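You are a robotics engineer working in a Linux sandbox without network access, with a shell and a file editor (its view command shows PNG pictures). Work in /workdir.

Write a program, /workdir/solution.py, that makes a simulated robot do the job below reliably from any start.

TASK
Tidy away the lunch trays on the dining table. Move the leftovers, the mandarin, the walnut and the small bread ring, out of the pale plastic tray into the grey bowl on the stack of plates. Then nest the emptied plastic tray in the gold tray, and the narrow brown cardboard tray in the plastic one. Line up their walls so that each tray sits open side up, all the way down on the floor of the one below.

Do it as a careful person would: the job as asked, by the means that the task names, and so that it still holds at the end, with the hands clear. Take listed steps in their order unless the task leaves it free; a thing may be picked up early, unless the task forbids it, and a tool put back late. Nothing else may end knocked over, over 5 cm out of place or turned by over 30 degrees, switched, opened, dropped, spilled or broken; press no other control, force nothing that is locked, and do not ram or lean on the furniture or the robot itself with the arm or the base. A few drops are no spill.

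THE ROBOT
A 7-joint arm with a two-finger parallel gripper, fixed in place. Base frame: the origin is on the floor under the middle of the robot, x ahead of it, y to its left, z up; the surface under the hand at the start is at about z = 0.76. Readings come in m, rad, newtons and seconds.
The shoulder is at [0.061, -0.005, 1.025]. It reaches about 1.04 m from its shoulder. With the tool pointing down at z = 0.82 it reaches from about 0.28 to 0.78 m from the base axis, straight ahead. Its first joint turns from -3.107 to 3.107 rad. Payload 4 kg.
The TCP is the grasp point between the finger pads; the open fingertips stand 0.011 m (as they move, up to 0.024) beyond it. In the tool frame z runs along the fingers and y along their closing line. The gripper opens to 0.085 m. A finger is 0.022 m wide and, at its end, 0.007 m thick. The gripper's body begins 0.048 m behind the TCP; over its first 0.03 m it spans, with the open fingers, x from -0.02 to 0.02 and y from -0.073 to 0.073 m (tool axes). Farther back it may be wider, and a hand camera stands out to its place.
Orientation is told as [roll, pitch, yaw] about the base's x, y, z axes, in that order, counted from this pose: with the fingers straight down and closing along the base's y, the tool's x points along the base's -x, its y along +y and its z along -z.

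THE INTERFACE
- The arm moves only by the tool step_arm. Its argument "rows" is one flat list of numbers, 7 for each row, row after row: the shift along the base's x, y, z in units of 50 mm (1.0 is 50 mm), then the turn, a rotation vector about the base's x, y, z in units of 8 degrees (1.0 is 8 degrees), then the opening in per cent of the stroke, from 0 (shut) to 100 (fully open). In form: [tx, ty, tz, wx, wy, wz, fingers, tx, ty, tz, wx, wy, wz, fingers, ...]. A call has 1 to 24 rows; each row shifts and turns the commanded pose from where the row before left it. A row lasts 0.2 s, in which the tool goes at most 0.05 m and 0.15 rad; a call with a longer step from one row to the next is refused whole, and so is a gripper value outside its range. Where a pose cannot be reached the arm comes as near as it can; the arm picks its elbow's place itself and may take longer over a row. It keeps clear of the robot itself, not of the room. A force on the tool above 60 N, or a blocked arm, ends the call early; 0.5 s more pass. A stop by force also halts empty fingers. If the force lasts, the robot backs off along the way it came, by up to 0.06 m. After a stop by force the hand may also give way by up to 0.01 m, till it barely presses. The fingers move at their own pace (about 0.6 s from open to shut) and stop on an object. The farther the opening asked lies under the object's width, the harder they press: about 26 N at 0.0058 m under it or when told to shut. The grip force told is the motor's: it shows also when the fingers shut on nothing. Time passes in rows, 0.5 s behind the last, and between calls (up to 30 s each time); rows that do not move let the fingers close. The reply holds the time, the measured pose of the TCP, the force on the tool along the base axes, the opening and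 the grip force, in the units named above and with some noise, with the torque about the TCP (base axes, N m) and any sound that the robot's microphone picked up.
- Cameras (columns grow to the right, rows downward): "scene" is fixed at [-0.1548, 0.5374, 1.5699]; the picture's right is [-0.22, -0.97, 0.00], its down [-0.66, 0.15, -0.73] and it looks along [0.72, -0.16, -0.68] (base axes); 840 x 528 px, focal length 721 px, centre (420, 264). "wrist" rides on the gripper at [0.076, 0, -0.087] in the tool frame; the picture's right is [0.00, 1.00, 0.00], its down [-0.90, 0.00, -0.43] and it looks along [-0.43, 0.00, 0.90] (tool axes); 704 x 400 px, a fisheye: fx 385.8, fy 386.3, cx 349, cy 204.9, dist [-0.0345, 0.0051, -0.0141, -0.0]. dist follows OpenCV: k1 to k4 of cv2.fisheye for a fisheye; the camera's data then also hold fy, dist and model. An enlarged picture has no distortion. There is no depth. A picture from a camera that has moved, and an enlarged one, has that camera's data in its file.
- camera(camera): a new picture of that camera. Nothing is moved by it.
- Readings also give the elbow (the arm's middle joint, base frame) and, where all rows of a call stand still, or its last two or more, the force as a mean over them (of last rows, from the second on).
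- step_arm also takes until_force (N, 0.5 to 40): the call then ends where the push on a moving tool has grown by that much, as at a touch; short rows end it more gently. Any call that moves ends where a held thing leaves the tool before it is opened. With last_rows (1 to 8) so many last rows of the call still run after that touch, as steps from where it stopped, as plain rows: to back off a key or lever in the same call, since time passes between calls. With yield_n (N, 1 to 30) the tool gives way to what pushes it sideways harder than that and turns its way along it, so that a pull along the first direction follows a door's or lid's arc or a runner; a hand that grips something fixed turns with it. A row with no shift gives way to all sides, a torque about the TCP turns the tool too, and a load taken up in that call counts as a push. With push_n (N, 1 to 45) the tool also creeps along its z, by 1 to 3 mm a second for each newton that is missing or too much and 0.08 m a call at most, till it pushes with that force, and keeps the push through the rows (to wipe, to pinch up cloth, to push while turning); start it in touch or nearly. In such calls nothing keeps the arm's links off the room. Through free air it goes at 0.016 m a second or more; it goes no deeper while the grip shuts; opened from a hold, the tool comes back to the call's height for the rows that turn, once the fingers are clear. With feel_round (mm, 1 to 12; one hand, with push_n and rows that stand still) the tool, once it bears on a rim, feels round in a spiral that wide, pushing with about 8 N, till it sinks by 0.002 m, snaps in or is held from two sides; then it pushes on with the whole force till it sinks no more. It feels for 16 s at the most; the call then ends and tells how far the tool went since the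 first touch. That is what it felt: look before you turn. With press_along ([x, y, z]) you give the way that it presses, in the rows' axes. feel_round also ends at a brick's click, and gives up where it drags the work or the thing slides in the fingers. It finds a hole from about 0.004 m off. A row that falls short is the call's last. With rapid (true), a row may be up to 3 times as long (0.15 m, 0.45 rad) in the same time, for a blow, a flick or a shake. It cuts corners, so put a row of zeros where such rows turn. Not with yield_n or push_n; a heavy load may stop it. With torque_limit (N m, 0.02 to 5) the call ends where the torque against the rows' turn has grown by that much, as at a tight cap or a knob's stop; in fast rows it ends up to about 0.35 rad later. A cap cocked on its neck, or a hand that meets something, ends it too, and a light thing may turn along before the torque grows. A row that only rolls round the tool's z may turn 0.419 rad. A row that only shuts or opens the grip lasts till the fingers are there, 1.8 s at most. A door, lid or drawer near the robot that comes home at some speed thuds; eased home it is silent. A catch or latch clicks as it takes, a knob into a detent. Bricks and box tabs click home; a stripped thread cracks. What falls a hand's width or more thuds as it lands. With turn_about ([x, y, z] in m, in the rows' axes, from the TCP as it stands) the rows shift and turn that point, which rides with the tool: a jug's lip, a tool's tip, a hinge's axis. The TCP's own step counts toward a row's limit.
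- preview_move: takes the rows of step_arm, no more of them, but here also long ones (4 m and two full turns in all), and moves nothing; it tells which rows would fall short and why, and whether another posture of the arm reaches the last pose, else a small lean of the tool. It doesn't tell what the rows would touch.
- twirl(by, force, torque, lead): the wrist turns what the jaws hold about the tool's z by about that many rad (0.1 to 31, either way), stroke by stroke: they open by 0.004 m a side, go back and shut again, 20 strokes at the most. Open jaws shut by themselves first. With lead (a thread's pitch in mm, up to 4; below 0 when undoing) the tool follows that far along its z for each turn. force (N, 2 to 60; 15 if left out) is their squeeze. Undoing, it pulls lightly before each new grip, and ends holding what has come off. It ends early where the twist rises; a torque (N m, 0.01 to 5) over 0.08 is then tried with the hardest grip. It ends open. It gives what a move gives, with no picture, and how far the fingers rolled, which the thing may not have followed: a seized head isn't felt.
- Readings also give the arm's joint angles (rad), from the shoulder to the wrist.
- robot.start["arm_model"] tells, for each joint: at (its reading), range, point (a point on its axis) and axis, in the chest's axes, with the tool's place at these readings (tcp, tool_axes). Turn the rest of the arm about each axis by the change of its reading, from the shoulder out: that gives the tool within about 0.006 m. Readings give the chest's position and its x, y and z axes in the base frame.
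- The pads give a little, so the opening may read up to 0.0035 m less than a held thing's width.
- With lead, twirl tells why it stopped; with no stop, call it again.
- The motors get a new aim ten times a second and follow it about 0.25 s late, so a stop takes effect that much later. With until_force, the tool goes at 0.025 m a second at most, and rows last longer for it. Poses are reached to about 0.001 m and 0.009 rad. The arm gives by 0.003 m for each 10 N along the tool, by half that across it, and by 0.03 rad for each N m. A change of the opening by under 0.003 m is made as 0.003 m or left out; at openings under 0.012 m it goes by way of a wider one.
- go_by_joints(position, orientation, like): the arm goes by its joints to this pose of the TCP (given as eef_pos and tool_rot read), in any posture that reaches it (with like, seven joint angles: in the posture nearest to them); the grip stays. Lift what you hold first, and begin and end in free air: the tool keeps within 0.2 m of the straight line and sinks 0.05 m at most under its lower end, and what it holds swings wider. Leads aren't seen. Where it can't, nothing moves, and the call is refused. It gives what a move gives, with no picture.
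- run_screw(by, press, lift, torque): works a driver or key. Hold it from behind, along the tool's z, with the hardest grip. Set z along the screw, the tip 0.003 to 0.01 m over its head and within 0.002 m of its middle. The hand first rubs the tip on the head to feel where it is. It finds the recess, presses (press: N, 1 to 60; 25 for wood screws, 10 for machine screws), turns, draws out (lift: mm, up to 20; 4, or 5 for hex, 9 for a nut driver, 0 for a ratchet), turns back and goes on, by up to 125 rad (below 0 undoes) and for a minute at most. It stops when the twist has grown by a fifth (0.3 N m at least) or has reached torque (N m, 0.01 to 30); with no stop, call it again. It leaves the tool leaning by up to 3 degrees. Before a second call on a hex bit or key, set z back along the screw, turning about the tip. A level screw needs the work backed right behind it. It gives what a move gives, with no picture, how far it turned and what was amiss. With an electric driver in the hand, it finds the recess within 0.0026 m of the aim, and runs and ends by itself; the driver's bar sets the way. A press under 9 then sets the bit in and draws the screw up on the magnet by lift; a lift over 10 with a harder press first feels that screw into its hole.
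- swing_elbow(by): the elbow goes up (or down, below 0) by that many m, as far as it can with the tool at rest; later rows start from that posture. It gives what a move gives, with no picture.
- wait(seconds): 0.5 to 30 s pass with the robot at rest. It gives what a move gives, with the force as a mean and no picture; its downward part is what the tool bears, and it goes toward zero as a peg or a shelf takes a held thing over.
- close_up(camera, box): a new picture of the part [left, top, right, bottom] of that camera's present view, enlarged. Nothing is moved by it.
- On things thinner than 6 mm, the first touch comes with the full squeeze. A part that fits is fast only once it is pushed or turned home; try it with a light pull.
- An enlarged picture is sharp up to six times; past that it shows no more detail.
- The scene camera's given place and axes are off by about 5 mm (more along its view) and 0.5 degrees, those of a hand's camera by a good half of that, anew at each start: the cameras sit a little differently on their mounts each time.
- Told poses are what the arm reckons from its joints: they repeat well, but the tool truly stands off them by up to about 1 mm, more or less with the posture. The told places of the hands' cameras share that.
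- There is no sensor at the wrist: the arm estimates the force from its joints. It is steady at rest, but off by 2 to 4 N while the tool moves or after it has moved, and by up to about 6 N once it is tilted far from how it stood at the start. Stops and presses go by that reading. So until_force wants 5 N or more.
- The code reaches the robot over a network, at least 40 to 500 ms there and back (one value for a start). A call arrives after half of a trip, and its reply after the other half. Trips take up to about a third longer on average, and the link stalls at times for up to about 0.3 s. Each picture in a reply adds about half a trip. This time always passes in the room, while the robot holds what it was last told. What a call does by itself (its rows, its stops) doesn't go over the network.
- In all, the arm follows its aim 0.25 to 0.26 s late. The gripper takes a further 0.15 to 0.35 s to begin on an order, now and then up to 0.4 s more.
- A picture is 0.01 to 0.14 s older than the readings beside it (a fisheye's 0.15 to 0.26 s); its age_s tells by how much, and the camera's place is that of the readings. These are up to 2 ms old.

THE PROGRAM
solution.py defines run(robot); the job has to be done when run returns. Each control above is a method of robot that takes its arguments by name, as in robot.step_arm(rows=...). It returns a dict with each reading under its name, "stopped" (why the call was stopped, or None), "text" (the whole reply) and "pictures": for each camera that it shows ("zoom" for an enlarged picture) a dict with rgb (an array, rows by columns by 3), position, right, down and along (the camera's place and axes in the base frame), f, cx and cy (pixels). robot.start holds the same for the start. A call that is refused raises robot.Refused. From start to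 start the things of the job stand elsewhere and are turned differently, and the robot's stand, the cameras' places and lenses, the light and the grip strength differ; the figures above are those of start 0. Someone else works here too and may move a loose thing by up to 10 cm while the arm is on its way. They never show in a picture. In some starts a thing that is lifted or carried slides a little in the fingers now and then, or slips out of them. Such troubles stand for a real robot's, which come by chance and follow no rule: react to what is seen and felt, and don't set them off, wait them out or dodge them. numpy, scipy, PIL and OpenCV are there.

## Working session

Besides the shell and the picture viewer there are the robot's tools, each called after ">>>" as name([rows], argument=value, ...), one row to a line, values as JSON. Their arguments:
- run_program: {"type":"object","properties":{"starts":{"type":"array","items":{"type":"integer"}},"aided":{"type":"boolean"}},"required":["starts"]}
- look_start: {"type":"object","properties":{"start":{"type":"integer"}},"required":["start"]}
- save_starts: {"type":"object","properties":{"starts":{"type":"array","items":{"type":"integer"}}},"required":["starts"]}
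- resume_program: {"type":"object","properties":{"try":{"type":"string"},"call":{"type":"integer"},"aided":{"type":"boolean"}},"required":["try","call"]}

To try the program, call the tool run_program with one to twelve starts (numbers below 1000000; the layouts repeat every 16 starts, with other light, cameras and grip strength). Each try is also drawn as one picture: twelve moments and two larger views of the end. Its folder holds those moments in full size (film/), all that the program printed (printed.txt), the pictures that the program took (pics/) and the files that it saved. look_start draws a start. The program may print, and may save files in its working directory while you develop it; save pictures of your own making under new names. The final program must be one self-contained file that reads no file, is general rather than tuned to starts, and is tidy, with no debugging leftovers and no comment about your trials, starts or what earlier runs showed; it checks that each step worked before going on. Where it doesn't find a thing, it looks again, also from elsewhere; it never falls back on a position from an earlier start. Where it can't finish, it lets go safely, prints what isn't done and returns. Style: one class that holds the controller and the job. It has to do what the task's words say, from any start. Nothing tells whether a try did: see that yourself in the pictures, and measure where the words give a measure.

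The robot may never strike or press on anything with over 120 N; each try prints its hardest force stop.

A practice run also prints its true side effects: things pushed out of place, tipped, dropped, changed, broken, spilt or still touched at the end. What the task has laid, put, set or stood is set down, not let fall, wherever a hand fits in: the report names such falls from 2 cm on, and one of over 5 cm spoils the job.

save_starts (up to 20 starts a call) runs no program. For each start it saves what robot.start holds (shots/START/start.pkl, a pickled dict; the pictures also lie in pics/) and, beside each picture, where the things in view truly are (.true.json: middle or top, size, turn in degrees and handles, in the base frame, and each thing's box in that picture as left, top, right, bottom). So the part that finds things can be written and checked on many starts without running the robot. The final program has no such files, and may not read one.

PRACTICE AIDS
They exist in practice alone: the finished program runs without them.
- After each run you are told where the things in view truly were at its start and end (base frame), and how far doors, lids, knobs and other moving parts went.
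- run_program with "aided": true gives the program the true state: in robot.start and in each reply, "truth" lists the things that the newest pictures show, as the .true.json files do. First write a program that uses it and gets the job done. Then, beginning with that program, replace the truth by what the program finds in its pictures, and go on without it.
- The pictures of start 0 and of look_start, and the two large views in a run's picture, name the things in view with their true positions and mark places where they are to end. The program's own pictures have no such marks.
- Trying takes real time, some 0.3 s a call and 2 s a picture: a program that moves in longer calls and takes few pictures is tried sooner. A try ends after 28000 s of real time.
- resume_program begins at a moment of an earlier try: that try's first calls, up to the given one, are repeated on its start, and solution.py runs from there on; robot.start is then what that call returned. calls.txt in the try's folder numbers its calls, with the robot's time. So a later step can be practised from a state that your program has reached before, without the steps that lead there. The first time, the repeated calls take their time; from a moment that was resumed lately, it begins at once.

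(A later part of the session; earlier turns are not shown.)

```bash
cd /workdir && sed -n 820,1220p solution.py
```

```text
    def guesses(self, thing):
        """Where to look for a thing: where it was, where it belongs, where the scene camera shows it, on the
        plates all round the bowl, and where a sweep of the hand camera shows it."""
        yield self.places.pop(thing, None)
        if thing in LEFTOVERS:
            yield from (self.places.get(holder) for holder in (BOWL, PLASTIC))
        yield self.spot(self.scene(), thing)
        if thing in LEFTOVERS and BOWL in self.places:
            bowl = self.places[BOWL][:3, 3]
            for twist in (-2.3, -0.8, 0.8, 2.3):
                yield frame(bowl + turn(z=self.azimuth(bowl) + twist) @ (0.1, 0, 0))
        middle = np.mean([self.azimuth(pose[:3, 3]) for pose in self.places.values()] or [0.0])
        for offset in (0.0, 0.45, 0.9, -0.45, -0.9):
            self.rise(SWEEP_Z)
            self.move(self.station(np.clip(middle + offset, -1.3, 1.3), np.copysign(1.6, self.twist(self.tool()))))
            yield self.spot(self.look(), thing)
            yield self.spot(self.scene(), thing)

    def scene(self):
        return make_view(self.robot.camera(camera="scene")["pictures"]["scene"])

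    def find(self, thing):
        """Measure a thing from close above, searching for it if need be. Returns the view that shows it."""
        tried = []
        for guess in self.guesses(thing):
            if guess is None or any(close(guess, other, 0.02, 0.2) for other in tried):
                continue
            tried.append(guess)
            hidden = thing in LEFTOVERS and self.on_plates(guess)
            twist, misses = (self.outer_twist(guess), 1) if hidden else (self.twist(self.tool()), 0)
            for _ in range(4):
                if misses == 2 or not self.in_range(guess):
                    break
                view = self.look_at(levelled(guess, self.resting_height(thing, guess)), twist)
                pose = self.measure(view, thing, guess, 0.14)
                if pose is None:
                    twist, misses = twist - np.copysign(2.2, twist), misses + 1
                elif distance(pose, guess) > 0.04:
                    guess = pose
                else:
                    self.places[thing] = pose
                    return view
        raise LookupError(f"the {thing.name} is nowhere to be seen")

    def confirm(self, thing, view):
        """Measure again a thing that should still be where it was."""
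        known = self.places[thing]
        if thing in TRAYS:
            fit = fit_tray([view], thing, known, (0.005, 0.005, 0.001, 0, 0, 0.03))
            pose = fit.pose if fit.sound else None
        else:
            pose = (spot_dish if thing is BOWL else sight_leftover)(view, thing, known[:3, 3], 0.012)
        if pose is None or distance(pose, known) > 0.01:
            raise RuntimeError(f"the {thing.name} is not where it was")
        self.places[thing] = pose

    def get_ready(self):
        """Get a first idea of the table, and calibrate the hand camera on three views of the cardboard tray."""
        scene = self.scene()
        self.unfold()
        spotted = {thing: self.spot(scene, thing) for thing in (*TRAYS, BOWL) if thing not in self.places}
        self.places.update({thing: pose for thing, pose in spotted.items() if self.in_range(pose)})
        views = [self.find(CARDBOARD)]
        pose, twist = self.places[CARDBOARD], self.twist(self.tool())
        way = -np.copysign(1.6, twist)
        for share, height in ((1, 0.12), (2, 0.17)) if abs(twist) > 0.8 else ((-1, 0.12), (1, 0.17)):
            views.append(self.look_at(pose, twist + share * way, height))
        fit = fit_tray(views, CARDBOARD, levelled(pose, self.resting_height(CARDBOARD, pose)),
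                       (0.02, 0.02, 0, 0, 0, 0.1), (0.004, 0.004, 0.004, 0.008, 0.008, 0.008))
        if not all(fit_tray([altered(view, pose=view.pose @ fit.mount)], CARDBOARD, fit.pose, (0.001,) * 6).sound
                   for view in views):
            raise RuntimeError("the views of the cardboard tray do not agree")
        self.mount, self.places[CARDBOARD], self.calibrated = fit.mount, fit.pose, True
        return True

    # ------------------------------------------------------------------------------------ the leftovers

    def lies_in(self, item, holder):
        if item not in self.places or holder not in self.places:
            return False
        x, y, _ = carried(np.linalg.inv(self.places[holder]), self.places[item][:3, 3])
        return np.hypot(x, y) < 0.06 if holder is BOWL else outside_outline(holder, x, y) < 0

    def survey(self, holder):
        """Measure the bowl with its plates, or the plastic tray. Returns the leftovers seen in it."""
        view = self.find(holder)
        place = self.places[holder]
        if holder is BOWL:
            plates = spot_dish(view, PLATES, place[:3, 3], 0.04)
            self.places[PLATES] = levelled(place, PLATES.rim_z) if plates is None else plates
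        seen = {item: self.measure(view, item, place, 0.06 if holder is BOWL else 0.11) for item in LEFTOVERS}
        self.places.update({item: pose for item, pose in seen.items() if pose is not None})
        return [item for item, pose in seen.items() if pose is not None]

    def triangulate(self, item):
        """Fix the height of a leftover that lies on uneven ground, from two views."""
        known = self.places[item]
        twist = np.clip(self.outer_twist(known), -1.7, 1.7)
        views = [self.look_at(known, twist + offset) for offset in (-0.7, 0.7)]
        poses = [sight_leftover(view, item, known[:3, 3], 0.025) for view in views]
        if all(pose is not None for pose in poses):
            pairs = [[along_sight(view, pose, height) for view, pose in zip(views, poses)]
                     for height in known[2, 3] + np.arange(-0.015, 0.025, 0.0005)]
            self.places[item] = min(pairs, key=lambda pair: distance(*pair))[0]

    def plan_grasp(self, item, head):
        """The tool pose and the opening with which the fingers get lowest around a leftover, closing across
        that heading or nearly so. On the plates the hand may lean, with its camera away from the bowl."""
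        place, others = self.places[item], self.all_but(item, BOWL)
        depth = tip_reach(item.width) - min(0.009, item.height / 2 - 0.002)
        angles, leans, clearance = np.radians(range(0, 360, 10)), (0,), 0.002
        square = self.aimed(place[:3, 3], head, (0, 0, depth), 0.055)
        if self.on_plates(place):
            angles = [angle for angle in angles if np.cos(heading(square) - angle - self.outward(place)) > 0.96]
            leans, clearance = np.arange(-3, 5) * 0.15, 0.001
        options = []
        for angle, lean, shift, room in product(angles, leans, (0, -0.003, 0.003, -0.006, 0.006), (0.014, 0.008)):
            width = np.hypot(item.width * np.cos(angle), item.length * np.sin(angle))
            pose = frame(place[:3, 3], square[:3, :3] @ turn(z=angle) @ turn(y=-lean)) @ frame((shift, 0, -depth))
            points = hand_points(0.75 * width, width, width + room)
            rises = [max(overlap(others, carried(pose, points), margin) + clearance, 0)
                     for margin in (0.001, 0.0025, 0.004)]
            pose, askew = raised(pose, rises[0]), abs(wrap(angle * item.symmetry)) / item.symmetry
            cost = (3 * rises[0] + rises[1] + 0.5 * rises[2] + 5 * intrusion(self.places[BOWL], carried(pose, points))
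                    + abs(pose[2, 1]) * width + 0.03 * askew + 0.4 * abs(shift) + 0.005 * abs(lean) - 0.4 * room
                    + abs(self.excess(pose)) + self.awkwardness(pose) - 0.001 * abs(self.twist(pose)))
            options.append((cost, pose, width + room))
        return min(options, key=lambda option: option[0])[1:]

    def reach_down(self, pose):
        self.failed.append(pose)
        self.move(backed(pose, 0.025), 0.015)
        if self.feel(pose, 0.004) > 0.003:
            self.move(backed(self.tool(), 0.04), 0.015)
            raise RuntimeError("the fingers met something on their way down")

    def squeeze(self, item, narrowest):
        """Close on a leftover that lies between the pads, step by step, until they press it steadily. The jaws
        make no small moves, so for the brittle ring each step starts from wider open."""
        x, _, z = carried(np.linalg.inv(self.tool()), self.places[item][:3, 3])
        if abs(x) > 0.009 or z > tip_reach(item.width):
            return False
        for opening in np.arange(item.width - item.squeeze, narrowest, -0.001 if item is RING else -0.0035):
            if item is RING and self.opening < opening + 0.003:
                self.grip(opening + 0.005)
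            if self.grip(opening) > 0.0018:
                return True
        return False

    def pick_leftover(self, item):
        """The ring is six-sided to the touch, and its width is sure only across the corners: where it lies
        free, the hand turns until it feels them."""
        place = self.places[item]
        on_plates, head = self.on_plates(place), heading(self.places[PLASTIC] if item is RING else place)
        tries = [(self.outward(place) if on_plates and item is not WALNUT else head, 0.7 * item.width)]
        if on_plates or np.ptp(ground(self.all_but(item), carried(place, body_points(item)))) > 0.008:
            self.triangulate(item)
        elif item is RING:
            tries[:0] = [(head + offset, 0.0415) for offset in np.radians((0, 20, 40, 10, 30, 50))]
        for head, narrowest in tries:
            grasp, self.opening = self.plan_grasp(item, head)
            if self.tool()[2, 3] > grasp[2, 3] + 0.12:
                self.move(self.within_reach(backed(grasp, 0.11)))
            self.move(backed(grasp, 0.055))
            if not on_plates:
                self.confirm(item, self.look())
                grasp, self.opening = self.plan_grasp(item, head if item is RING else heading(self.places[item]))
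            opening = self.opening
            self.reach_down(grasp)
            if self.squeeze(item, narrowest):
                self.take(item)
                return self.draw_out() if on_plates else None
            self.grip(opening)
            self.move(backed(grasp, 0.055), 0.015)
        raise RuntimeError(f"the fingers found no hold on the {item.name}")

    def draw_out(self):
        """Take the held leftover up and out from under the rims of the dishes."""
        way = turn(z=self.outward(self.home)) @ (1, 0, 0)
        self.home = frame(way * (0.19 - distance(self.home, self.places[BOWL]))) @ self.home
        self.move(frame(0.035 * (way + (0, 0, 1))) @ self.tool(), 0.006)

    def plan_release(self):
        """The tool pose that sets the held leftover down low in the bowl, near its berth, with room to open
        the fingers."""
        bowl = frame(self.places[BOWL][:3, 3], turn(z=self.azimuth(self.places[BOWL][:3, 3])))
        gap, body = self.state["finger_gap"], body_points(self.held)
        hand, options = hand_points(gap, gap + RELEASE), []
        for radius, bearing in product((0.02, 0.026, 0.03, 0.035, 0.04), np.radians(range(0, 360, 15))):
            offset = radius * np.array([np.cos(bearing), np.sin(bearing)])
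            spot, astray = carried(bowl, (*offset, -0.05)), np.linalg.norm(offset - BERTHS[self.held])
            square = self.aimed(spot, heading(bowl) + bearing, self.in_hand[:3, 3], 0.08)
            for angle in np.radians(range(0, 360, 15)):
                pose = square @ frame(rotation=turn(z=angle))
                rise = 0.002 + max(overlap(self.places, carried(pose @ self.in_hand, body), 0.001),
                                   overlap(self.places, carried(pose, hand), 0.003))
                options.append((rise + 0.7 * astray + self.awkwardness(pose), raised(pose, rise)))
        return min(options, key=lambda option: option[0])[1]

    def put_in_bowl(self):
        """Carry the held leftover over the bowl's rim and down onto its floor."""
        bowl, release = self.places[BOWL], self.plan_release()
        self.carry(release)
        above = self.tool()[2, 3]
        self.confirm(BOWL, hide(self.look(), self.held_pose(), body_points(self.held)))
        release = frame(self.places[BOWL][:3, 3] - bowl[:3, 3]) @ release
        self.move(raised(release, 0.025), 0.015)
        self.feel(release)
        self.release(above - self.tool()[2, 3])

    def clear_leftover(self, item):
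        if item not in self.survey(BOWL) and item not in self.survey(PLASTIC):
            self.find(item)
        if not self.lies_in(item, BOWL):
            self.pick_leftover(item)
            self.put_in_bowl()
            if item not in self.survey(BOWL):
                self.find(item)
        return self.lies_in(item, BOWL)

    # ------------------------------------------------------------------------------------ the trays

    def seat(self, tray, half_turn=0):
        """The pose of a tray that sits on the floor of the one below."""
        below = self.places[BELOW[tray]]
        return levelled(below, self.resting_height(tray, below)) @ frame(rotation=turn(z=half_turn * np.pi))

    def is_nested(self, tray):
        """Whether the tray lies flat at its seat's height, with all its corners inside the one below."""
        pose, seat = self.places[tray], self.seat(tray)
        corners = grid((-1, 1), (-1, 1), (0,)) * (tray.length / 2 - CORNER, tray.width / 2 - CORNER, 0)
        x, y, z = carried(np.linalg.inv(seat) @ pose, corners).T
        return (outside_outline(BELOW[tray], x, y) + CORNER + WALL).max() < 0.003 and np.abs(z).max() < 0.005

    def plan_pinch(self, tray):
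        """A pinch on a long wall that the arm reaches both where the tray is and at its seat, also if the tray
        droops: the tool's pose in the tray's frame, the opening, and whether the seat is taken half a turn round."""
        pose, options = self.places[tray], []
        for side, end, lean, opening in product((-1, 1), (-1, 1), np.arange(-3, 4) * 0.1, (0.026, 0.013)):
            rotation = turn(z=0 if end > 0 else np.pi) @ turn(y=lean) @ DOWN
            depth = 0.0145 - 0.011 * abs(lean)
            tips = (end * (tray.length / 2 - PINCH_FROM_END), side * (tray.width - WALL) / 2, -depth)
            pinch = frame(tips - rotation[:, 2] * tip_reach(WALL), rotation)
            closing = carried(pose @ pinch, hand_points(*np.linspace(WALL, opening, 3)))
            rise = max(overlap(self.places, carried(pose @ pinch, hand_points(opening)), 0.002) + 0.001,
                       overlap(self.all_but(tray), closing, 0.002) + 0.001, 0)
            for half_turn in (0, 1):
                start, goal = pose @ pinch, self.seat(tray, half_turn) @ pinch
                slanted = self.seat(tray, half_turn) @ frame(rotation=turn(y=0.2 * end)) @ pinch
                strain = sum(abs(self.excess(raised(tool, height)))
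                             for tool, height in product((start, goal, slanted), (0, 0.05)))
                stretch = sum(np.linalg.norm(self.wrist(tool) - self.shoulder) for tool in (start, goal))
                cost = (strain + 2 * rise + 0.01 * abs(lean) - 0.2 * opening + 0.002 * stretch
                        + 0.2 * (self.awkwardness(raised(start, rise)) + max(abs(self.twist(goal)) - MAX_TWIST, 0))
                        + 0.0004 * abs(self.twist(goal) - self.twist(start)))
                options.append((cost, raised(pinch, rise), opening, half_turn))
        return min(options, key=lambda option: option[0])[1:]

    def pick_tray(self, tray, pinch, opening):
        self.opening = opening
        self.move(raised(self.places[tray] @ pinch, 0.055))
        self.confirm(tray, self.look())
        self.reach_down(self.places[tray] @ pinch)
        if not 0.002 < self.grip(0.0) < 0.007:
            self.grip(opening)
            raise RuntimeError(f"the fingers missed the wall of the {tray.name}")
        self.take(tray)

    def sight_held_tray(self):
        """Measure how the tray lies in the fingers. Returns the view of what is around it."""
        view = self.look()
        fit = fit_held_tray(view, self.held, self.tool(), self.taken)
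        if not fit.sound:
            raise RuntimeError(f"the {self.held.name} hangs askew in the fingers")
        self.in_hand = np.linalg.inv(self.tool()) @ fit.pose
        return hide(view, fit.pose, body_points(self.held) * 1.01)

    def lower_into_seat(self, half_turn):
        """Bring the held tray down onto the floor of the one below. False if it gets caught on the way."""
        tray, below = self.held, BELOW[self.held]
        end, side = np.sign(np.linalg.inv(self.in_hand)[:2, 3])
        play = (below.length - tray.length) / 2 - WALL
        finger_room = max(0.0125 - (below.width - tray.width) / 2 + WALL, 0)
        edge = frame((end * tray.length / 2, 0, -tray.height))

        def tool_for(back, height, slant=0.0):
            """With the lower edge of the end under the camera that far back from its place and above it."""
            shift = frame((-end * back, -side * finger_room, height), turn(y=end * slant))
            return self.holding_at(self.seat(tray, half_turn) @ edge @ shift @ np.linalg.inv(edge))

        self.move(tool_for(max(0.005 - play, 0), CARRY_Z - TABLE_Z - WALL), 0.025)
        self.confirm(below, self.sight_held_tray())
        if play > 0.004:
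            self.move(tool_for(0, 0.024), 0.008)
        else:
            # A tight fit: dip one end in, slide it against the end wall, and the other end is sure to clear.
            self.move(tool_for(0.004, 0.027, 0.06), 0.008)
            if self.feel(tool_for(0.004, 0.014, 0.06)) > 0.003:
                return False
            self.move(tool_for(-play - 0.002, 0.014, 0.06), 0.0025)
            self.move(tool_for(-play - 0.0025, 0.012), 0.0025)
        self.feel(tool_for(0 if play > 0.004 else -play - 0.001, -0.002), 0.0025)
        self.sight_held_tray()
        heights = carried(self.held_pose(), body_points(tray)[1::2])[:, 2] - self.seat(tray)[2, 3]
        return heights.mean() < 0.007 and heights.max() < 0.012

    def put_in_tray(self, half_turn):
        for _ in range(3):
            self.move(raised(self.tool(), max(CARRY_Z - self.underside(), 0.01)), 0.01)
            self.sight_held_tray()
            if self.lower_into_seat(half_turn):
                return self.release(0.04)
        raise RuntimeError(f"the {self.held.name} does not go all the way down")

    def nest(self, tray):
        self.find(BELOW[tray])
        self.find(tray)
        if not self.is_nested(tray):
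            pinch, opening, half_turn = self.plan_pinch(tray)
            self.pick_tray(tray, pinch, opening)
            self.put_in_tray(half_turn)
            self.find(BELOW[tray])
            self.find(tray)
        return self.is_nested(tray)

    # ------------------------------------------------------------------------------------ the job

    def attempt(self, step, *things):
        """Repeat a step until it has worked."""
        for _ in range(ATTEMPTS):
            try:
                if step(*things):
                    return True
            except LookupError as trouble:
                print(f"Giving up on this step: {trouble}.")
                self.let_go()
                return False
            except (RuntimeError, self.robot.Refused) as trouble:
                print(f"Starting this step again: {trouble}.")
                self.let_go()
        return False

    def tidy(self):
        """Go through the job, leaving alone what is seen to be done. Returns what is not done."""
        undone = [f"the {item.name} is not in the bowl" for item in LEFTOVERS
                  if not self.attempt(self.clear_leftover, item)]
        blocked = any(self.lies_in(item, tray) for item, tray in product(LEFTOVERS, TRAYS))
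        for tray, below in BELOW.items():
            blocked = blocked or not self.attempt(self.nest, tray)
            if blocked:
                undone.append(f"the {tray.name} is not nested in the {below.name}")
        return undone

    def run(self):
        if self.attempt(self.get_ready):
            self.tidy()
            undone = self.tidy()
        else:
            undone = ["nothing was moved, as the hand camera could not be calibrated"]
        self.let_go()
        if undone:
            print(f"Not done: {'; '.join(undone)}.")
        else:
            print("The leftovers are in the bowl and the trays are nested.")


def run(robot):
    LunchTrays(robot).run()
```

>>> run_program(starts=[5000,5001,5002,5003,5004,5005,5006,5007])

```text
start 5000: the program ran to its end; ended at 250 s after 143 calls; force stops 0; side effects: none; picture: runs/038_start5000/film.png
truly, at the start (base frame, m): mandarin middle [0.545, 0.476, 0.785], turned -135.0 degrees; laid bowl top [0.337, 0.678, 0.778], turned -135.0 degrees; walnut middle [0.597, 0.359, 0.777], turned -135.0 degrees; hard bread ring middle [0.573, 0.417, 0.769], turned -135.0 degrees; fridge egg tray middle [0.573, 0.417, 0.772], turned -135.0 degrees; key tray top [0.78, 0.268, 0.764], turned 72.0 degrees; egg tray middle [0.411, 0.209, 0.771], turned -29.0 degrees; fridge egg tray top [0.573, 0.417, 0.764], turned -135.0 degrees; soup bowl middle [0.337, 0.678, 0.805], turned -135.0 degrees; side plate middle [0.347, 0.674, 0.779], turned -135.0 degrees; dinner plate middle [0.35, 0.674, 0.775], turned -135.0 degrees; round place mat middle [0.346, 0.675, 0.762], turned -135.0 degrees
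truly, at the end (base frame, m): mandarin middle [0.348, 0.703, 0.8], turned 30.0 degrees; laid bowl top [0.337, 0.678, 0.778], turned -135.0 degrees; walnut middle [0.312, 0.666, 0.791], turned -124.0 degrees; hard bread ring middle [0.349, 0.651, 0.787], turned 87.0 degrees; fridge egg tray middle [0.784, 0.268, 0.777], turned 162.0 degrees; key tray top [0.78, 0.268, 0.764], turned 72.0 degrees; egg tray middle [0.785, 0.269, 0.779], turned -108.0 degrees; fridge egg tray top [0.784, 0.268, 0.768], turned 162.0 degrees; key tray middle [0.78, 0.268, 0.77], turned 72.0 degrees; pleated napkin middle [0.752, 0.549, 0.829], turned -82.0 degrees; pleated napkin middle [0.706, 0.56, 0.829], turned -127.0 degrees; reed diffuser middle [0.877, 0.537, 0.885], turned -135.0 degrees; pleated napkin middle [0.794, 0.572, 0.829], turned -37.0 degrees; pleated napkin middle [0.683, 0.601, 0.829], turned -172.0 degrees; napkin stand middle [0.744, 0.61, 0.857], turned -127.0 degrees; pleated napkin middle [0.805, 0.618, 0.829], turned 8.0 degrees
The leftovers are in the bowl and the trays are nested.

start 5001: the program ran to its end; ended at 230 s after 140 calls; force stops 0; side effects: none; picture: runs/038_start5001/film.png
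truly, at the start (base frame, m): mandarin middle [0.509, 0.44, 0.785], turned -135.0 degrees; laid bowl top [0.302, 0.643, 0.778], turned -135.0 degrees; walnut middle [0.562, 0.323, 0.777], turned -135.0 degrees; hard bread ring middle [0.537, 0.382, 0.769], turned -135.0 degrees; fridge egg tray middle [0.537, 0.382, 0.772], turned -135.0 degrees; key tray top [0.689, 0.182, 0.764], turned -39.0 degrees; egg tray middle [0.39, 0.225, 0.771], turned -123.0 degrees; fridge egg tray top [0.537, 0.382, 0.764], turned -135.0 degrees
truly, at the end (base frame, m): mandarin middle [0.311, 0.664, 0.799], turned 19.0 degrees; laid bowl top [0.302, 0.643, 0.778], turned -135.0 degrees; walnut middle [0.271, 0.639, 0.792], turned -144.0 degrees; hard bread ring middle [0.318, 0.61, 0.789], turned -96.0 degrees; fridge egg tray middle [0.693, 0.183, 0.777], turned -129.0 degrees; key tray top [0.689, 0.182, 0.764], turned -39.0 degrees; egg tray middle [0.692, 0.183, 0.779], turned 142.0 degrees; fridge egg tray top [0.693, 0.183, 0.768], turned -129.0 degrees; key tray middle [0.689, 0.182, 0.77], turned -39.0 degrees; pleated napkin middle [0.717, 0.513, 0.829], turned -82.0 degrees; pleated napkin middle [0.671, 0.524, 0.829], turned -127.0 degrees; reed diffuser middle [0.842, 0.502, 0.885], turned -135.0 degrees; pleated napkin middle [0.758, 0.537, 0.829], turned -37.0 degrees; pleated napkin middle [0.647, 0.566, 0.829], turned -172.0 degrees; napkin stand middle [0.708, 0.574, 0.857], turned -127.0 degrees; pleated napkin middle [0.769, 0.583, 0.829], turned 8.0 degrees
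The leftovers are in the bowl and the trays are nested.

start 5002: the program ran to its end; ended at 249 s after 150 calls; force stops 0; side effects: none; picture: runs/038_start5002/film.png
truly, at the start (base frame, m): mandarin middle [0.621, -0.049, 0.785], turned 180.0 degrees; laid bowl top [0.618, 0.241, 0.778], turned -180.0 degrees; walnut middle [0.576, -0.169, 0.777], turned 180.0 degrees; hard bread ring middle [0.6, -0.11, 0.769], turned -180.0 degrees; fridge egg tray middle [0.6, -0.11, 0.772], turned -180.0 degrees; key tray top [0.588, -0.357, 0.764], turned 5.0 degrees; egg tray middle [0.341, -0.141, 0.771], turned 17.0 degrees; fridge egg tray top [0.6, -0.11, 0.764], turned -180.0 degrees
truly, at the end (base frame, m): mandarin middle [0.639, 0.25, 0.799], turned -12.0 degrees; laid bowl top [0.618, 0.241, 0.778], turned -180.0 degrees; walnut middle [0.59, 0.253, 0.791], turned 11.0 degrees; hard bread ring middle [0.605, 0.211, 0.788], turned 169.0 degrees; fridge egg tray middle [0.591, -0.359, 0.777], turned 94.0 degrees; key tray top [0.588, -0.357, 0.764], turned 5.0 degrees; egg tray middle [0.591, -0.359, 0.779], turned 4.0 degrees; fridge egg tray top [0.591, -0.359, 0.768], turned 94.0 degrees; key tray middle [0.588, -0.357, 0.77], turned 5.0 degrees; pleated napkin middle [0.82, -0.144, 0.829], turned -127.0 degrees; pleated napkin middle [0.795, -0.104, 0.829], turned -172.0 degrees; reed diffuser middle [0.9, -0.24, 0.885], turned -180.0 degrees; pleated napkin middle [0.866, -0.157, 0.829], turned -82.0 degrees; pleated napkin middle [0.808, -0.058, 0.829], turned 143.0 degrees; napkin stand middle [0.857, -0.095, 0.857], turned -172.0 degrees; pleated napkin middle [0.906, -0.132, 0.829], turned -37.0 degrees
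Starting this step again: the cardboard tray slipped out of the fingers.
The leftovers are in the bowl and the trays are nested.

start 5003: the program ran to its end; ended at 273 s after 139 calls; force stops 0; side effects: none; picture: runs/038_start5003/film.png
truly, at the start (base frame, m): mandarin middle [0.509, 0.44, 0.785], turned -135.0 degrees; laid bowl top [0.302, 0.643, 0.778], turned -135.0 degrees; walnut middle [0.562, 0.323, 0.777], turned -135.0 degrees; hard bread ring middle [0.537, 0.382, 0.769], turned -135.0 degrees; fridge egg tray middle [0.537, 0.382, 0.772], turned -135.0 degrees; key tray top [0.535, 0.057, 0.764], turned 67.0 degrees; egg tray middle [0.448, 0.211, 0.771], turned -139.0 degrees; fridge egg tray top [0.537, 0.382, 0.764], turned -135.0 degrees; key tray middle [0.535, 0.057, 0.77], turned 67.0 degrees
truly, at the end (base frame, m): mandarin middle [0.311, 0.665, 0.799], turned 19.0 degrees; laid bowl top [0.302, 0.643, 0.778], turned -135.0 degrees; walnut middle [0.272, 0.629, 0.792], turned -126.0 degrees; hard bread ring middle [0.316, 0.611, 0.788], turned -97.0 degrees; fridge egg tray middle [0.538, 0.058, 0.777], turned 157.0 degrees; key tray top [0.535, 0.057, 0.764], turned 67.0 degrees; egg tray middle [0.539, 0.057, 0.779], turned -113.0 degrees; fridge egg tray top [0.538, 0.058, 0.768], turned 157.0 degrees; key tray middle [0.535, 0.057, 0.77], turned 67.0 degrees
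The leftovers are in the bowl and the trays are nested.

start 5004: the program ran to its end; ended at 271 s after 154 calls; force stops 0; side effects: none; picture: runs/038_start5004/film.png
truly, at the start (base frame, m): mandarin middle [0.509, 0.511, 0.785], turned -135.0 degrees; laid bowl top [0.302, 0.714, 0.778], turned -135.0 degrees; walnut middle [0.562, 0.394, 0.777], turned -135.0 degrees; hard bread ring middle [0.537, 0.453, 0.769], turned -135.0 degrees; fridge egg tray middle [0.537, 0.453, 0.772], turned -135.0 degrees; key tray top [0.467, 0.15, 0.764], turned 28.0 degrees; egg tray middle [0.318, 0.352, 0.771], turned 137.0 degrees; fridge egg tray top [0.537, 0.453, 0.764], turned -135.0 degrees
truly, at the end (base frame, m): mandarin middle [0.31, 0.742, 0.801], turned 31.0 degrees; laid bowl top [0.302, 0.714, 0.778], turned -135.0 degrees; walnut middle [0.278, 0.702, 0.791], turned -119.0 degrees; hard bread ring middle [0.315, 0.688, 0.787], turned -153.0 degrees; fridge egg tray middle [0.472, 0.149, 0.777], turned 118.0 degrees; key tray top [0.467, 0.15, 0.764], turned 28.0 degrees; egg tray middle [0.472, 0.148, 0.779], turned 28.0 degrees; fridge egg tray top [0.472, 0.149, 0.768], turned 118.0 degrees; key tray middle [0.467, 0.15, 0.77], turned 28.0 degrees
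Starting this step again: the bread ring is not where it was.
The leftovers are in the bowl and the trays are nested.

start 5005: the program ran to its end; ended at 259 s after 140 calls; force stops 0; side effects: none; picture: runs/038_start5005/film.png
truly, at the start (base frame, m): mandarin middle [0.509, 0.44, 0.785], turned -135.0 degrees; laid bowl top [0.302, 0.643, 0.778], turned -135.0 degrees; walnut middle [0.562, 0.323, 0.777], turned -135.0 degrees; hard bread ring middle [0.537, 0.382, 0.769], turned -135.0 degrees; fridge egg tray middle [0.537, 0.382, 0.772], turned -135.0 degrees; key tray top [0.561, 0.068, 0.764], turned -125.0 degrees; egg tray middle [0.324, 0.197, 0.771], turned 111.0 degrees; fridge egg tray top [0.537, 0.382, 0.764], turned -135.0 degrees; soup bowl middle [0.302, 0.643, 0.805], turned -135.0 degrees; side plate middle [0.312, 0.639, 0.779], turned -135.0 degrees; dinner plate middle [0.315, 0.639, 0.775], turned -135.0 degrees; round place mat middle [0.31, 0.64, 0.762], turned -135.0 degrees
truly, at the end (base frame, m): mandarin middle [0.31, 0.664, 0.799], turned 20.0 degrees; laid bowl top [0.302, 0.643, 0.778], turned -135.0 degrees; walnut middle [0.273, 0.629, 0.791], turned -128.0 degrees; hard bread ring middle [0.315, 0.612, 0.788], turned -97.0 degrees; fridge egg tray middle [0.565, 0.064, 0.777], turned 146.0 degrees; key tray top [0.562, 0.068, 0.764], turned -125.0 degrees; egg tray middle [0.566, 0.065, 0.779], turned 56.0 degrees; fridge egg tray top [0.565, 0.064, 0.768], turned 146.0 degrees; key tray middle [0.562, 0.068, 0.77], turned -125.0 degrees
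The leftovers are in the bowl and the trays are nested.

start 5006: the program ran to its end; ended at 285 s after 170 calls; force stops 0; side effects: none; picture: runs/038_start5006/film.png
truly, at the start (base frame, m): mandarin middle [0.621, -0.049, 0.785], turned 180.0 degrees; laid bowl top [0.618, 0.241, 0.778], turned -180.0 degrees; walnut middle [0.576, -0.169, 0.777], turned 180.0 degrees; hard bread ring middle [0.6, -0.11, 0.769], turned -180.0 degrees; fridge egg tray middle [0.6, -0.11, 0.772], turned -180.0 degrees; key tray top [0.44, -0.36, 0.764], turned 156.0 degrees; egg tray middle [0.392, -0.136, 0.771], turned -27.0 degrees; fridge egg tray top [0.6, -0.11, 0.764], turned -180.0 degrees; soup bowl middle [0.618, 0.241, 0.805], turned -180.0 degrees; side plate middle [0.622, 0.231, 0.779], turned -180.0 degrees; dinner plate middle [0.624, 0.229, 0.775], turned -180.0 degrees; round place mat middle [0.622, 0.233, 0.762], turned -180.0 degrees
truly, at the end (base frame, m): mandarin middle [0.636, 0.252, 0.799], turned -24.0 degrees; laid bowl top [0.618, 0.241, 0.778], turned -180.0 degrees; walnut middle [0.585, 0.241, 0.791], turned -156.0 degrees; fridge egg tray middle [0.444, -0.356, 0.776], turned 66.0 degrees; key tray top [0.44, -0.36, 0.764], turned 156.0 degrees; egg tray middle [0.444, -0.356, 0.779], turned -24.0 degrees; fridge egg tray top [0.444, -0.356, 0.768], turned 66.0 degrees; key tray middle [0.44, -0.36, 0.77], turned 156.0 degrees; pleated napkin middle [0.82, -0.144, 0.829], turned -127.0 degrees; pleated napkin middle [0.795, -0.104, 0.829], turned -172.0 degrees
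Starting this step again: the fingers met something on their way down.
Starting this step again: the cardboard tray slipped out of the fingers.
The leftovers are in the bowl and the trays are nested.

start 5007: the program ran to its end; ended at 289 s after 141 calls; force stops 0; side effects: none; picture: runs/038_start5007/film.png
truly, at the start (base frame, m): mandarin middle [0.474, 0.476, 0.785], turned -135.0 degrees; laid bowl top [0.266, 0.678, 0.778], turned -135.0 degrees; walnut middle [0.527, 0.359, 0.777], turned -135.0 degrees; hard bread ring middle [0.502, 0.417, 0.769], turned -135.0 degrees; fridge egg tray middle [0.502, 0.417, 0.772], turned -135.0 degrees; key tray top [0.579, 0.138, 0.764], turned 166.0 degrees; egg tray middle [0.303, 0.225, 0.771], turned -79.0 degrees; fridge egg tray top [0.502, 0.417, 0.764], turned -135.0 degrees
truly, at the end (base frame, m): mandarin middle [0.27, 0.703, 0.799], turned 28.0 degrees; laid bowl top [0.266, 0.678, 0.778], turned -135.0 degrees; walnut middle [0.241, 0.66, 0.791], turned -118.0 degrees; hard bread ring middle [0.281, 0.654, 0.787], turned 150.0 degrees; fridge egg tray middle [0.579, 0.141, 0.777], turned -105.0 degrees; key tray top [0.579, 0.137, 0.764], turned 166.0 degrees; egg tray middle [0.579, 0.141, 0.779], turned -15.0 degrees; fridge egg tray top [0.579, 0.141, 0.768], turned -105.0 degrees; key tray middle [0.579, 0.137, 0.77], turned 166.0 degrees; pleated napkin middle [0.635, 0.56, 0.829], turned -127.0 degrees; pleated napkin middle [0.682, 0.549, 0.829], turned -82.0 degrees
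The leftovers are in the bowl and the trays are nested.
```

```bash
cd /workdir && cmp src/main.py solution.py && echo same && python3 dev/last.py runs/038_start5006 runs/038_start5002 runs/038_start5004 && cat dev/last.py && ls runs/038_start5006 && cat runs/038_start5006/printed.txt
```

```text
same
import sys,glob,json,cv2,numpy as np
sys.path.insert(0,'dev'); from mont import mont
ims=[]
for run in sys.argv[1:]:
    files=sorted(glob.glob(run+'/pics/*_wrist.png'))
    for f in (files[-5],files[-1]):
        im=cv2.imread(f); cv2.putText(im,run.split('/')[-1]+' '+f.split('/')[-1],(5,18),0,0.6,(0,0,255),2); ims.append(im)
mont(ims,2,'dev/m.png',0.9)
calls.txt
film
film.png
pics
printed.txt
solution.py
Starting this step again: the fingers met something on their way down.
Starting this step again: the cardboard tray slipped out of the fingers.
The leftovers are in the bowl and the trays are nested.
```

>>> run_program(starts=[5008,5009,5010,5011,5012,5013,5014,5015])

```text
start 5008: the program ran to its end; ended at 247 s after 144 calls; force stops 0; side effects: none; picture: runs/039_start5008/film.png
truly, at the start (base frame, m): mandarin middle [0.58, 0.44, 0.785], turned -135.0 degrees; laid bowl top [0.373, 0.643, 0.778], turned -135.0 degrees; walnut middle [0.633, 0.323, 0.777], turned -135.0 degrees; hard bread ring middle [0.608, 0.382, 0.769], turned -135.0 degrees; fridge egg tray middle [0.608, 0.382, 0.772], turned -135.0 degrees; key tray top [0.747, 0.187, 0.764], turned -55.0 degrees; egg tray middle [0.378, 0.218, 0.771], turned -111.0 degrees; fridge egg tray top [0.608, 0.382, 0.764], turned -135.0 degrees
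truly, at the end (base frame, m): mandarin middle [0.383, 0.67, 0.801], turned 14.0 degrees; laid bowl top [0.373, 0.643, 0.778], turned -135.0 degrees; walnut middle [0.346, 0.63, 0.791], turned -128.0 degrees; hard bread ring middle [0.382, 0.615, 0.787], turned -100.0 degrees; fridge egg tray middle [0.753, 0.186, 0.777], turned -146.0 degrees; key tray top [0.747, 0.187, 0.764], turned -55.0 degrees; egg tray middle [0.753, 0.188, 0.779], turned -56.0 degrees; fridge egg tray top [0.753, 0.186, 0.768], turned -146.0 degrees; key tray middle [0.747, 0.187, 0.77], turned -55.0 degrees; pleated napkin middle [0.788, 0.513, 0.829], turned -82.0 degrees; pleated napkin middle [0.742, 0.524, 0.829], turned -127.0 degrees; reed diffuser middle [0.913, 0.502, 0.885], turned -135.0 degrees; pleated napkin middle [0.829, 0.537, 0.829], turned -37.0 degrees; pleated napkin middle [0.718, 0.566, 0.829], turned -172.0 degrees; napkin stand middle [0.779, 0.574, 0.857], turned -127.0 degrees
The leftovers are in the bowl and the trays are nested.

start 5009: the program ran to its end; ended at 258 s after 142 calls; force stops 0; side effects: none; picture: runs/039_start5009/film.png
truly, at the start (base frame, m): mandarin middle [0.545, 0.405, 0.785], turned -135.0 degrees; laid bowl top [0.337, 0.607, 0.778], turned -135.0 degrees; walnut middle [0.597, 0.288, 0.777], turned -135.0 degrees; hard bread ring middle [0.573, 0.347, 0.769], turned -135.0 degrees; fridge egg tray middle [0.573, 0.347, 0.772], turned -135.0 degrees; key tray top [0.566, 0.023, 0.764], turned -117.0 degrees; egg tray middle [0.423, 0.164, 0.771], turned 30.0 degrees; fridge egg tray top [0.573, 0.347, 0.764], turned -135.0 degrees
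truly, at the end (base frame, m): mandarin middle [0.347, 0.627, 0.799], turned 25.0 degrees; laid bowl top [0.337, 0.607, 0.778], turned -135.0 degrees; walnut middle [0.308, 0.598, 0.792], turned -129.0 degrees; hard bread ring middle [0.349, 0.576, 0.788], turned -100.0 degrees; fridge egg tray middle [0.569, 0.023, 0.777], turned 153.0 degrees; key tray top [0.565, 0.023, 0.764], turned -117.0 degrees; egg tray middle [0.568, 0.023, 0.779], turned 63.0 degrees; fridge egg tray top [0.569, 0.023, 0.768], turned 153.0 degrees; key tray middle [0.565, 0.023, 0.77], turned -117.0 degrees
The leftovers are in the bowl and the trays are nested.

start 5010: the program ran to its end; ended at 266 s after 140 calls; force stops 0; side effects: none; picture: runs/039_start5010/film.png
truly, at the start (base frame, m): mandarin middle [0.474, 0.476, 0.785], turned -135.0 degrees; laid bowl top [0.266, 0.678, 0.778], turned -135.0 degrees; walnut middle [0.527, 0.359, 0.777], turned -135.0 degrees; hard bread ring middle [0.502, 0.417, 0.769], turned -135.0 degrees; fridge egg tray middle [0.502, 0.417, 0.772], turned -135.0 degrees; key tray top [0.666, 0.269, 0.764], turned -141.0 degrees; egg tray middle [0.278, 0.251, 0.771], turned 65.0 degrees; fridge egg tray top [0.502, 0.417, 0.764], turned -135.0 degrees; key tray middle [0.666, 0.269, 0.77], turned -141.0 degrees; pleated napkin middle [0.635, 0.56, 0.829], turned -127.0 degrees; pleated napkin middle [0.682, 0.549, 0.829], turned -82.0 degrees; pleated napkin middle [0.612, 0.601, 0.829], turned -172.0 degrees
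truly, at the end (base frame, m): mandarin middle [0.276, 0.705, 0.8], turned 35.0 degrees; laid bowl top [0.266, 0.678, 0.778], turned -135.0 degrees; walnut middle [0.241, 0.661, 0.791], turned -122.0 degrees; hard bread ring middle [0.279, 0.652, 0.787], turned 137.0 degrees; fridge egg tray middle [0.671, 0.268, 0.777], turned 129.0 degrees; key tray top [0.666, 0.269, 0.764], turned -141.0 degrees; egg tray middle [0.671, 0.267, 0.779], turned 39.0 degrees; fridge egg tray top [0.671, 0.268, 0.768], turned 129.0 degrees; key tray middle [0.666, 0.269, 0.77], turned -141.0 degrees; pleated napkin middle [0.682, 0.549, 0.829], turned -82.0 degrees; pleated napkin middle [0.635, 0.56, 0.829], turned -127.0 degrees; reed diffuser middle [0.806, 0.537, 0.885], turned -135.0 degrees; pleated napkin middle [0.723, 0.572, 0.829], turned -37.0 degrees; pleated napkin middle [0.612, 0.601, 0.829], turned -172.0 degrees; napkin stand middle [0.673, 0.61, 0.857], turned -127.0 degrees; pleated napkin middle [0.734, 0.618, 0.829], turned 8.0 degrees
The leftovers are in the bowl and the trays are nested.

start 5011: the program ran to its end; ended at 322 s after 176 calls; force stops 0; side effects: none; picture: runs/039_start5011/film.png
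truly, at the start (base frame, m): mandarin middle [0.509, 0.44, 0.785], turned -135.0 degrees; laid bowl top [0.302, 0.643, 0.778], turned -135.0 degrees; walnut middle [0.562, 0.323, 0.777], turned -135.0 degrees; hard bread ring middle [0.537, 0.382, 0.769], turned -135.0 degrees; fridge egg tray middle [0.537, 0.382, 0.772], turned -135.0 degrees; key tray top [0.589, 0.098, 0.764], turned 44.0 degrees; egg tray middle [0.39, 0.239, 0.771], turned 3.0 degrees; fridge egg tray top [0.537, 0.382, 0.764], turned -135.0 degrees; key tray middle [0.589, 0.098, 0.77], turned 44.0 degrees
truly, at the end (base frame, m): mandarin middle [0.311, 0.664, 0.799], turned 29.0 degrees; laid bowl top [0.302, 0.643, 0.778], turned -135.0 degrees; walnut middle [0.272, 0.64, 0.792], turned -140.0 degrees; hard bread ring middle [0.317, 0.61, 0.789], turned -96.0 degrees; fridge egg tray middle [0.594, 0.099, 0.777], turned 135.0 degrees; key tray top [0.589, 0.099, 0.764], turned 44.0 degrees; egg tray middle [0.593, 0.099, 0.779], turned 44.0 degrees; fridge egg tray top [0.594, 0.099, 0.768], turned 135.0 degrees; key tray middle [0.589, 0.099, 0.77], turned 44.0 degrees; pleated napkin middle [0.717, 0.513, 0.829], turned -82.0 degrees; pleated napkin middle [0.671, 0.524, 0.829], turned -127.0 degrees
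Starting this step again: the plastic tray slipped out of the fingers.
Starting this step again: the plastic tray hangs askew in the fingers.
Starting this step again: the plastic tray is not where it was.
The leftovers are in the bowl and the trays are nested.

start 5012: the program ran to its end; ended at 239 s after 142 calls; force stops 0; side effects: none; picture: runs/039_start5012/film.png
truly, at the start (base frame, m): mandarin middle [0.509, 0.44, 0.785], turned -135.0 degrees; laid bowl top [0.302, 0.643, 0.778], turned -135.0 degrees; walnut middle [0.562, 0.323, 0.777], turned -135.0 degrees; hard bread ring middle [0.537, 0.382, 0.769], turned -135.0 degrees; fridge egg tray middle [0.537, 0.382, 0.772], turned -135.0 degrees; key tray top [0.501, 0.063, 0.764], turned -153.0 degrees; egg tray middle [0.386, 0.276, 0.771], turned -16.0 degrees; fridge egg tray top [0.537, 0.382, 0.764], turned -135.0 degrees; key tray middle [0.501, 0.063, 0.77], turned -153.0 degrees
truly, at the end (base frame, m): mandarin middle [0.309, 0.663, 0.799], turned 25.0 degrees; laid bowl top [0.302, 0.643, 0.778], turned -135.0 degrees; walnut middle [0.272, 0.633, 0.792], turned -125.0 degrees; hard bread ring middle [0.317, 0.61, 0.789], turned -97.0 degrees; fridge egg tray middle [0.503, 0.067, 0.777], turned 117.0 degrees; key tray top [0.502, 0.063, 0.764], turned -153.0 degrees; egg tray middle [0.502, 0.067, 0.779], turned 27.0 degrees; fridge egg tray top [0.503, 0.067, 0.768], turned 117.0 degrees; key tray middle [0.502, 0.063, 0.77], turned -153.0 degrees
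The leftovers are in the bowl and the trays are nested.

start 5013: the program ran to its end; ended at 279 s after 137 calls; force stops 0; side effects: none; picture: runs/039_start5013/film.png
truly, at the start (base frame, m): mandarin middle [0.509, 0.44, 0.785], turned -135.0 degrees; laid bowl top [0.302, 0.643, 0.778], turned -135.0 degrees; walnut middle [0.562, 0.323, 0.777], turned -135.0 degrees; hard bread ring middle [0.537, 0.382, 0.769], turned -135.0 degrees; fridge egg tray middle [0.537, 0.382, 0.772], turned -135.0 degrees; key tray top [0.72, 0.219, 0.764], turned -51.0 degrees; egg tray middle [0.303, 0.257, 0.771], turned -64.0 degrees; fridge egg tray top [0.537, 0.382, 0.764], turned -135.0 degrees
truly, at the end (base frame, m): mandarin middle [0.311, 0.664, 0.799], turned 30.0 degrees; laid bowl top [0.302, 0.643, 0.778], turned -135.0 degrees; walnut middle [0.271, 0.63, 0.791], turned -131.0 degrees; hard bread ring middle [0.315, 0.611, 0.788], turned -96.0 degrees; fridge egg tray middle [0.725, 0.219, 0.777], turned -141.0 degrees; key tray top [0.72, 0.218, 0.764], turned -51.0 degrees; egg tray middle [0.725, 0.219, 0.779], turned -52.0 degrees; fridge egg tray top [0.725, 0.219, 0.768], turned -141.0 degrees; key tray middle [0.72, 0.218, 0.77], turned -51.0 degrees; pleated napkin middle [0.717, 0.513, 0.829], turned -82.0 degrees; reed diffuser middle [0.842, 0.502, 0.885], turned -135.0 degrees; pleated napkin middle [0.671, 0.524, 0.829], turned -127.0 degrees; pleated napkin middle [0.758, 0.537, 0.829], turned -37.0 degrees; pleated napkin middle [0.647, 0.566, 0.829], turned -172.0 degrees; napkin stand middle [0.708, 0.574, 0.857], turned -127.0 degrees; pleated napkin middle [0.769, 0.583, 0.829], turned 8.0 degrees
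The leftovers are in the bowl and the trays are nested.

start 5014: the program ran to its end; ended at 262 s after 138 calls; force stops 0; side effects: none; picture: runs/039_start5014/film.png
truly, at the start (base frame, m): mandarin middle [0.621, -0.099, 0.785], turned 180.0 degrees; laid bowl top [0.618, 0.191, 0.778], turned -180.0 degrees; walnut middle [0.576, -0.219, 0.777], turned 180.0 degrees; hard bread ring middle [0.6, -0.16, 0.769], turned -180.0 degrees; fridge egg tray middle [0.6, -0.16, 0.772], turned -180.0 degrees; key tray top [0.432, -0.41, 0.764], turned -114.0 degrees; egg tray middle [0.307, -0.084, 0.771], turned 74.0 degrees; fridge egg tray top [0.6, -0.16, 0.764], turned -180.0 degrees; soup bowl middle [0.618, 0.191, 0.805], turned -180.0 degrees; side plate middle [0.622, 0.181, 0.779], turned -180.0 degrees; dinner plate middle [0.624, 0.179, 0.775], turned -180.0 degrees; round place mat middle [0.622, 0.183, 0.762], turned -180.0 degrees; pleated napkin middle [0.795, -0.154, 0.829], turned -172.0 degrees; pleated napkin middle [0.808, -0.108, 0.829], turned 143.0 degrees
truly, at the end (base frame, m): fridge egg tray middle [0.434, -0.414, 0.776], turned 156.0 degrees; key tray top [0.432, -0.41, 0.764], turned -114.0 degrees; egg tray middle [0.434, -0.413, 0.779], turned 65.0 degrees; fridge egg tray top [0.434, -0.414, 0.768], turned 156.0 degrees; key tray middle [0.432, -0.41, 0.77], turned -114.0 degrees
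The leftovers are in the bowl and the trays are nested.

start 5015: the program ran to its end; ended at 253 s after 153 calls; force stops 0; side effects: none; picture: runs/039_start5015/film.png
truly, at the start (base frame, m): mandarin middle [0.509, 0.44, 0.785], turned -135.0 degrees; walnut middle [0.562, 0.323, 0.777], turned -135.0 degrees; hard bread ring middle [0.537, 0.382, 0.769], turned -135.0 degrees; fridge egg tray middle [0.537, 0.382, 0.772], turned -135.0 degrees; key tray top [0.471, 0.096, 0.764], turned -40.0 degrees; egg tray middle [0.339, 0.24, 0.771], turned -135.0 degrees; fridge egg tray top [0.537, 0.382, 0.764], turned -135.0 degrees; soup bowl middle [0.302, 0.643, 0.805], turned -135.0 degrees; side plate middle [0.312, 0.639, 0.779], turned -135.0 degrees; dinner plate middle [0.315, 0.639, 0.775], turned -135.0 degrees; round place mat middle [0.31, 0.64, 0.762], turned -135.0 degrees
truly, at the end (base frame, m): mandarin middle [0.313, 0.669, 0.8], turned 26.0 degrees; fridge egg tray middle [0.475, 0.096, 0.776], turned -131.0 degrees; key tray top [0.471, 0.096, 0.764], turned -40.0 degrees; egg tray middle [0.475, 0.097, 0.779], turned 140.0 degrees; fridge egg tray top [0.475, 0.096, 0.768], turned -131.0 degrees; key tray middle [0.471, 0.096, 0.77], turned -40.0 degrees
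Starting this step again: the cardboard tray is not where it was.
The leftovers are in the bowl and the trays are nested.
```

```bash
cd /workdir && python3 dev/last.py runs/038_start5006 runs/039_start5014 runs/039_start5015 && cat dev/sheet.py && ls runs/039_start5011/pics | grep png | tr '\n' ' ' && sed -n 85,176p runs/039_start5011/calls.txt | cut -c1-150
```

```text
import sys,glob,cv2
sys.path.insert(0,'dev'); from mont import mont
run,a,b,cols,scale=sys.argv[1],int(sys.argv[2]),int(sys.argv[3]),int(sys.argv[4]),float(sys.argv[5])
ims=[]
for f in sorted(glob.glob(run+'/pics/*.png'))[a:b]:
    im=cv2.resize(cv2.imread(f),(704,400)); cv2.putText(im,f.split('/')[-1][:-4],(5,34),0,1.2,(0,0,255),3); ims.append(im)
mont(ims,cols,'dev/m.png',scale)
000_scene.png 000_wrist.png 001_scene.png 005_wrist.png 007_wrist.png 012_wrist.png 016_wrist.png 018_wrist.png 022_wrist.png 032_wrist.png 041_wrist.png 043_wrist.png 046_wrist.png 050_wrist.png 059_wrist.png 068_wrist.png 070_wrist.png 072_wrist.png 077_wrist.png 085_wrist.png 094_wrist.png 098_wrist.png 101_wrist.png 104_wrist.png 112_wrist.png 114_wrist.png 117_wrist.png 122_wrist.png 127_wrist.png 129_wrist.png 132_wrist.png 135_wrist.png 137_wrist.png 140_wrist.png 142_wrist.png 147_wrist.png 150_wrist.png 153_wrist.png 160_wrist.png 163_wrist.png 166_wrist.png 170_wrist.png 172_wrist.png 178_wrist.png 180_wrist.png 187_wrist.png 192_wrist.png 194_wrist.png 197_wrist.png 200_wrist.png 202_wrist.png 204_wrist.png 206_wrist.png 208_wrist.png 211_wrist.png 85 174.3 s step_arm
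86 175.9 s step_arm
87 178.6 s step_arm
88 178.9 s camera
89 182.8 s step_arm
90 183.1 s camera
91 186.3 s step_arm
92 186.6 s camera
93 188.1 s step_arm
94 190.9 s step_arm
95 192.2 s step_arm
96 194.4 s step_arm
97 194.7 s camera
98 196.5 s step_arm
99 197.9 s step_arm
100 200.7 s step_arm
101 200.9 s camera
102 204.6 s step_arm
103 204.9 s camera
104 208.7 s step_arm
105 209.0 s camera
106 210.3 s step_arm
107 213.1 s step_arm
108 213.4 s camera
109 217.1 s step_arm
110 217.3 s camera
111 219.8 s step_arm
112 220.1 s camera
113 223.3 s step_arm
114 223.5 s camera
115 224.9 s step_arm
116 227.6 s step_arm
117 229.0 s step_arm
118 231.2 s step_arm
119 231.4 s camera
120 236.4 s step_arm
121 236.7 s camera
122 238.9 s step_arm
123 243.2 s step_arm
124 243.5 s camera
125 245.3 s step_arm
126 247.2 s step_arm
127 248.5 s step_arm
128 249.9 s swing_elbow
129 251.6 s step_arm
130 251.8 s camera
131 253.9 s swing_elbow
132 254.8 s step_arm
133 255.1 s camera
134 257.0 s swing_elbow
135 258.0 s step_arm
136 258.3 s camera
137 260.2 s swing_elbow
138 262.8 s step_arm
139 263.1 s camera
140 268.1 s step_arm
141 268.4 s camera
142 269.7 s step_arm
143 272.5 s step_arm
144 274.1 s step_arm
145 276.2 s step_arm
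146 276.5 s camera
147 280.2 s step_arm
148 280.5 s camera
149 281.9 s step_arm
150 284.1 s step_arm
151 285.6 s step_arm
152 287.7 s step_arm
153 290.3 s step_arm
154 290.6 s camera
155 292.1 s step_arm
156 293.9 s step_arm
157 295.0 s step_arm
158 296.7 s step_arm
159 296.9 s camera
160 298.8 s step_arm
161 299.0 s camera
162 305.2 s step_arm
163 305.5 s camera
164 307.1 s swing_elbow
165 308.1 s step_arm
166 308.3 s camera
167 309.7 s step_arm
168 309.9 s camera
169 315.7 s step_arm
170 315.9 s camera
171 317.6 s step_arm
172 317.9 s camera
173 319.7 s step_arm
174 320.0 s camera
175 321.8 s step_arm
176 322.0 s camera
```

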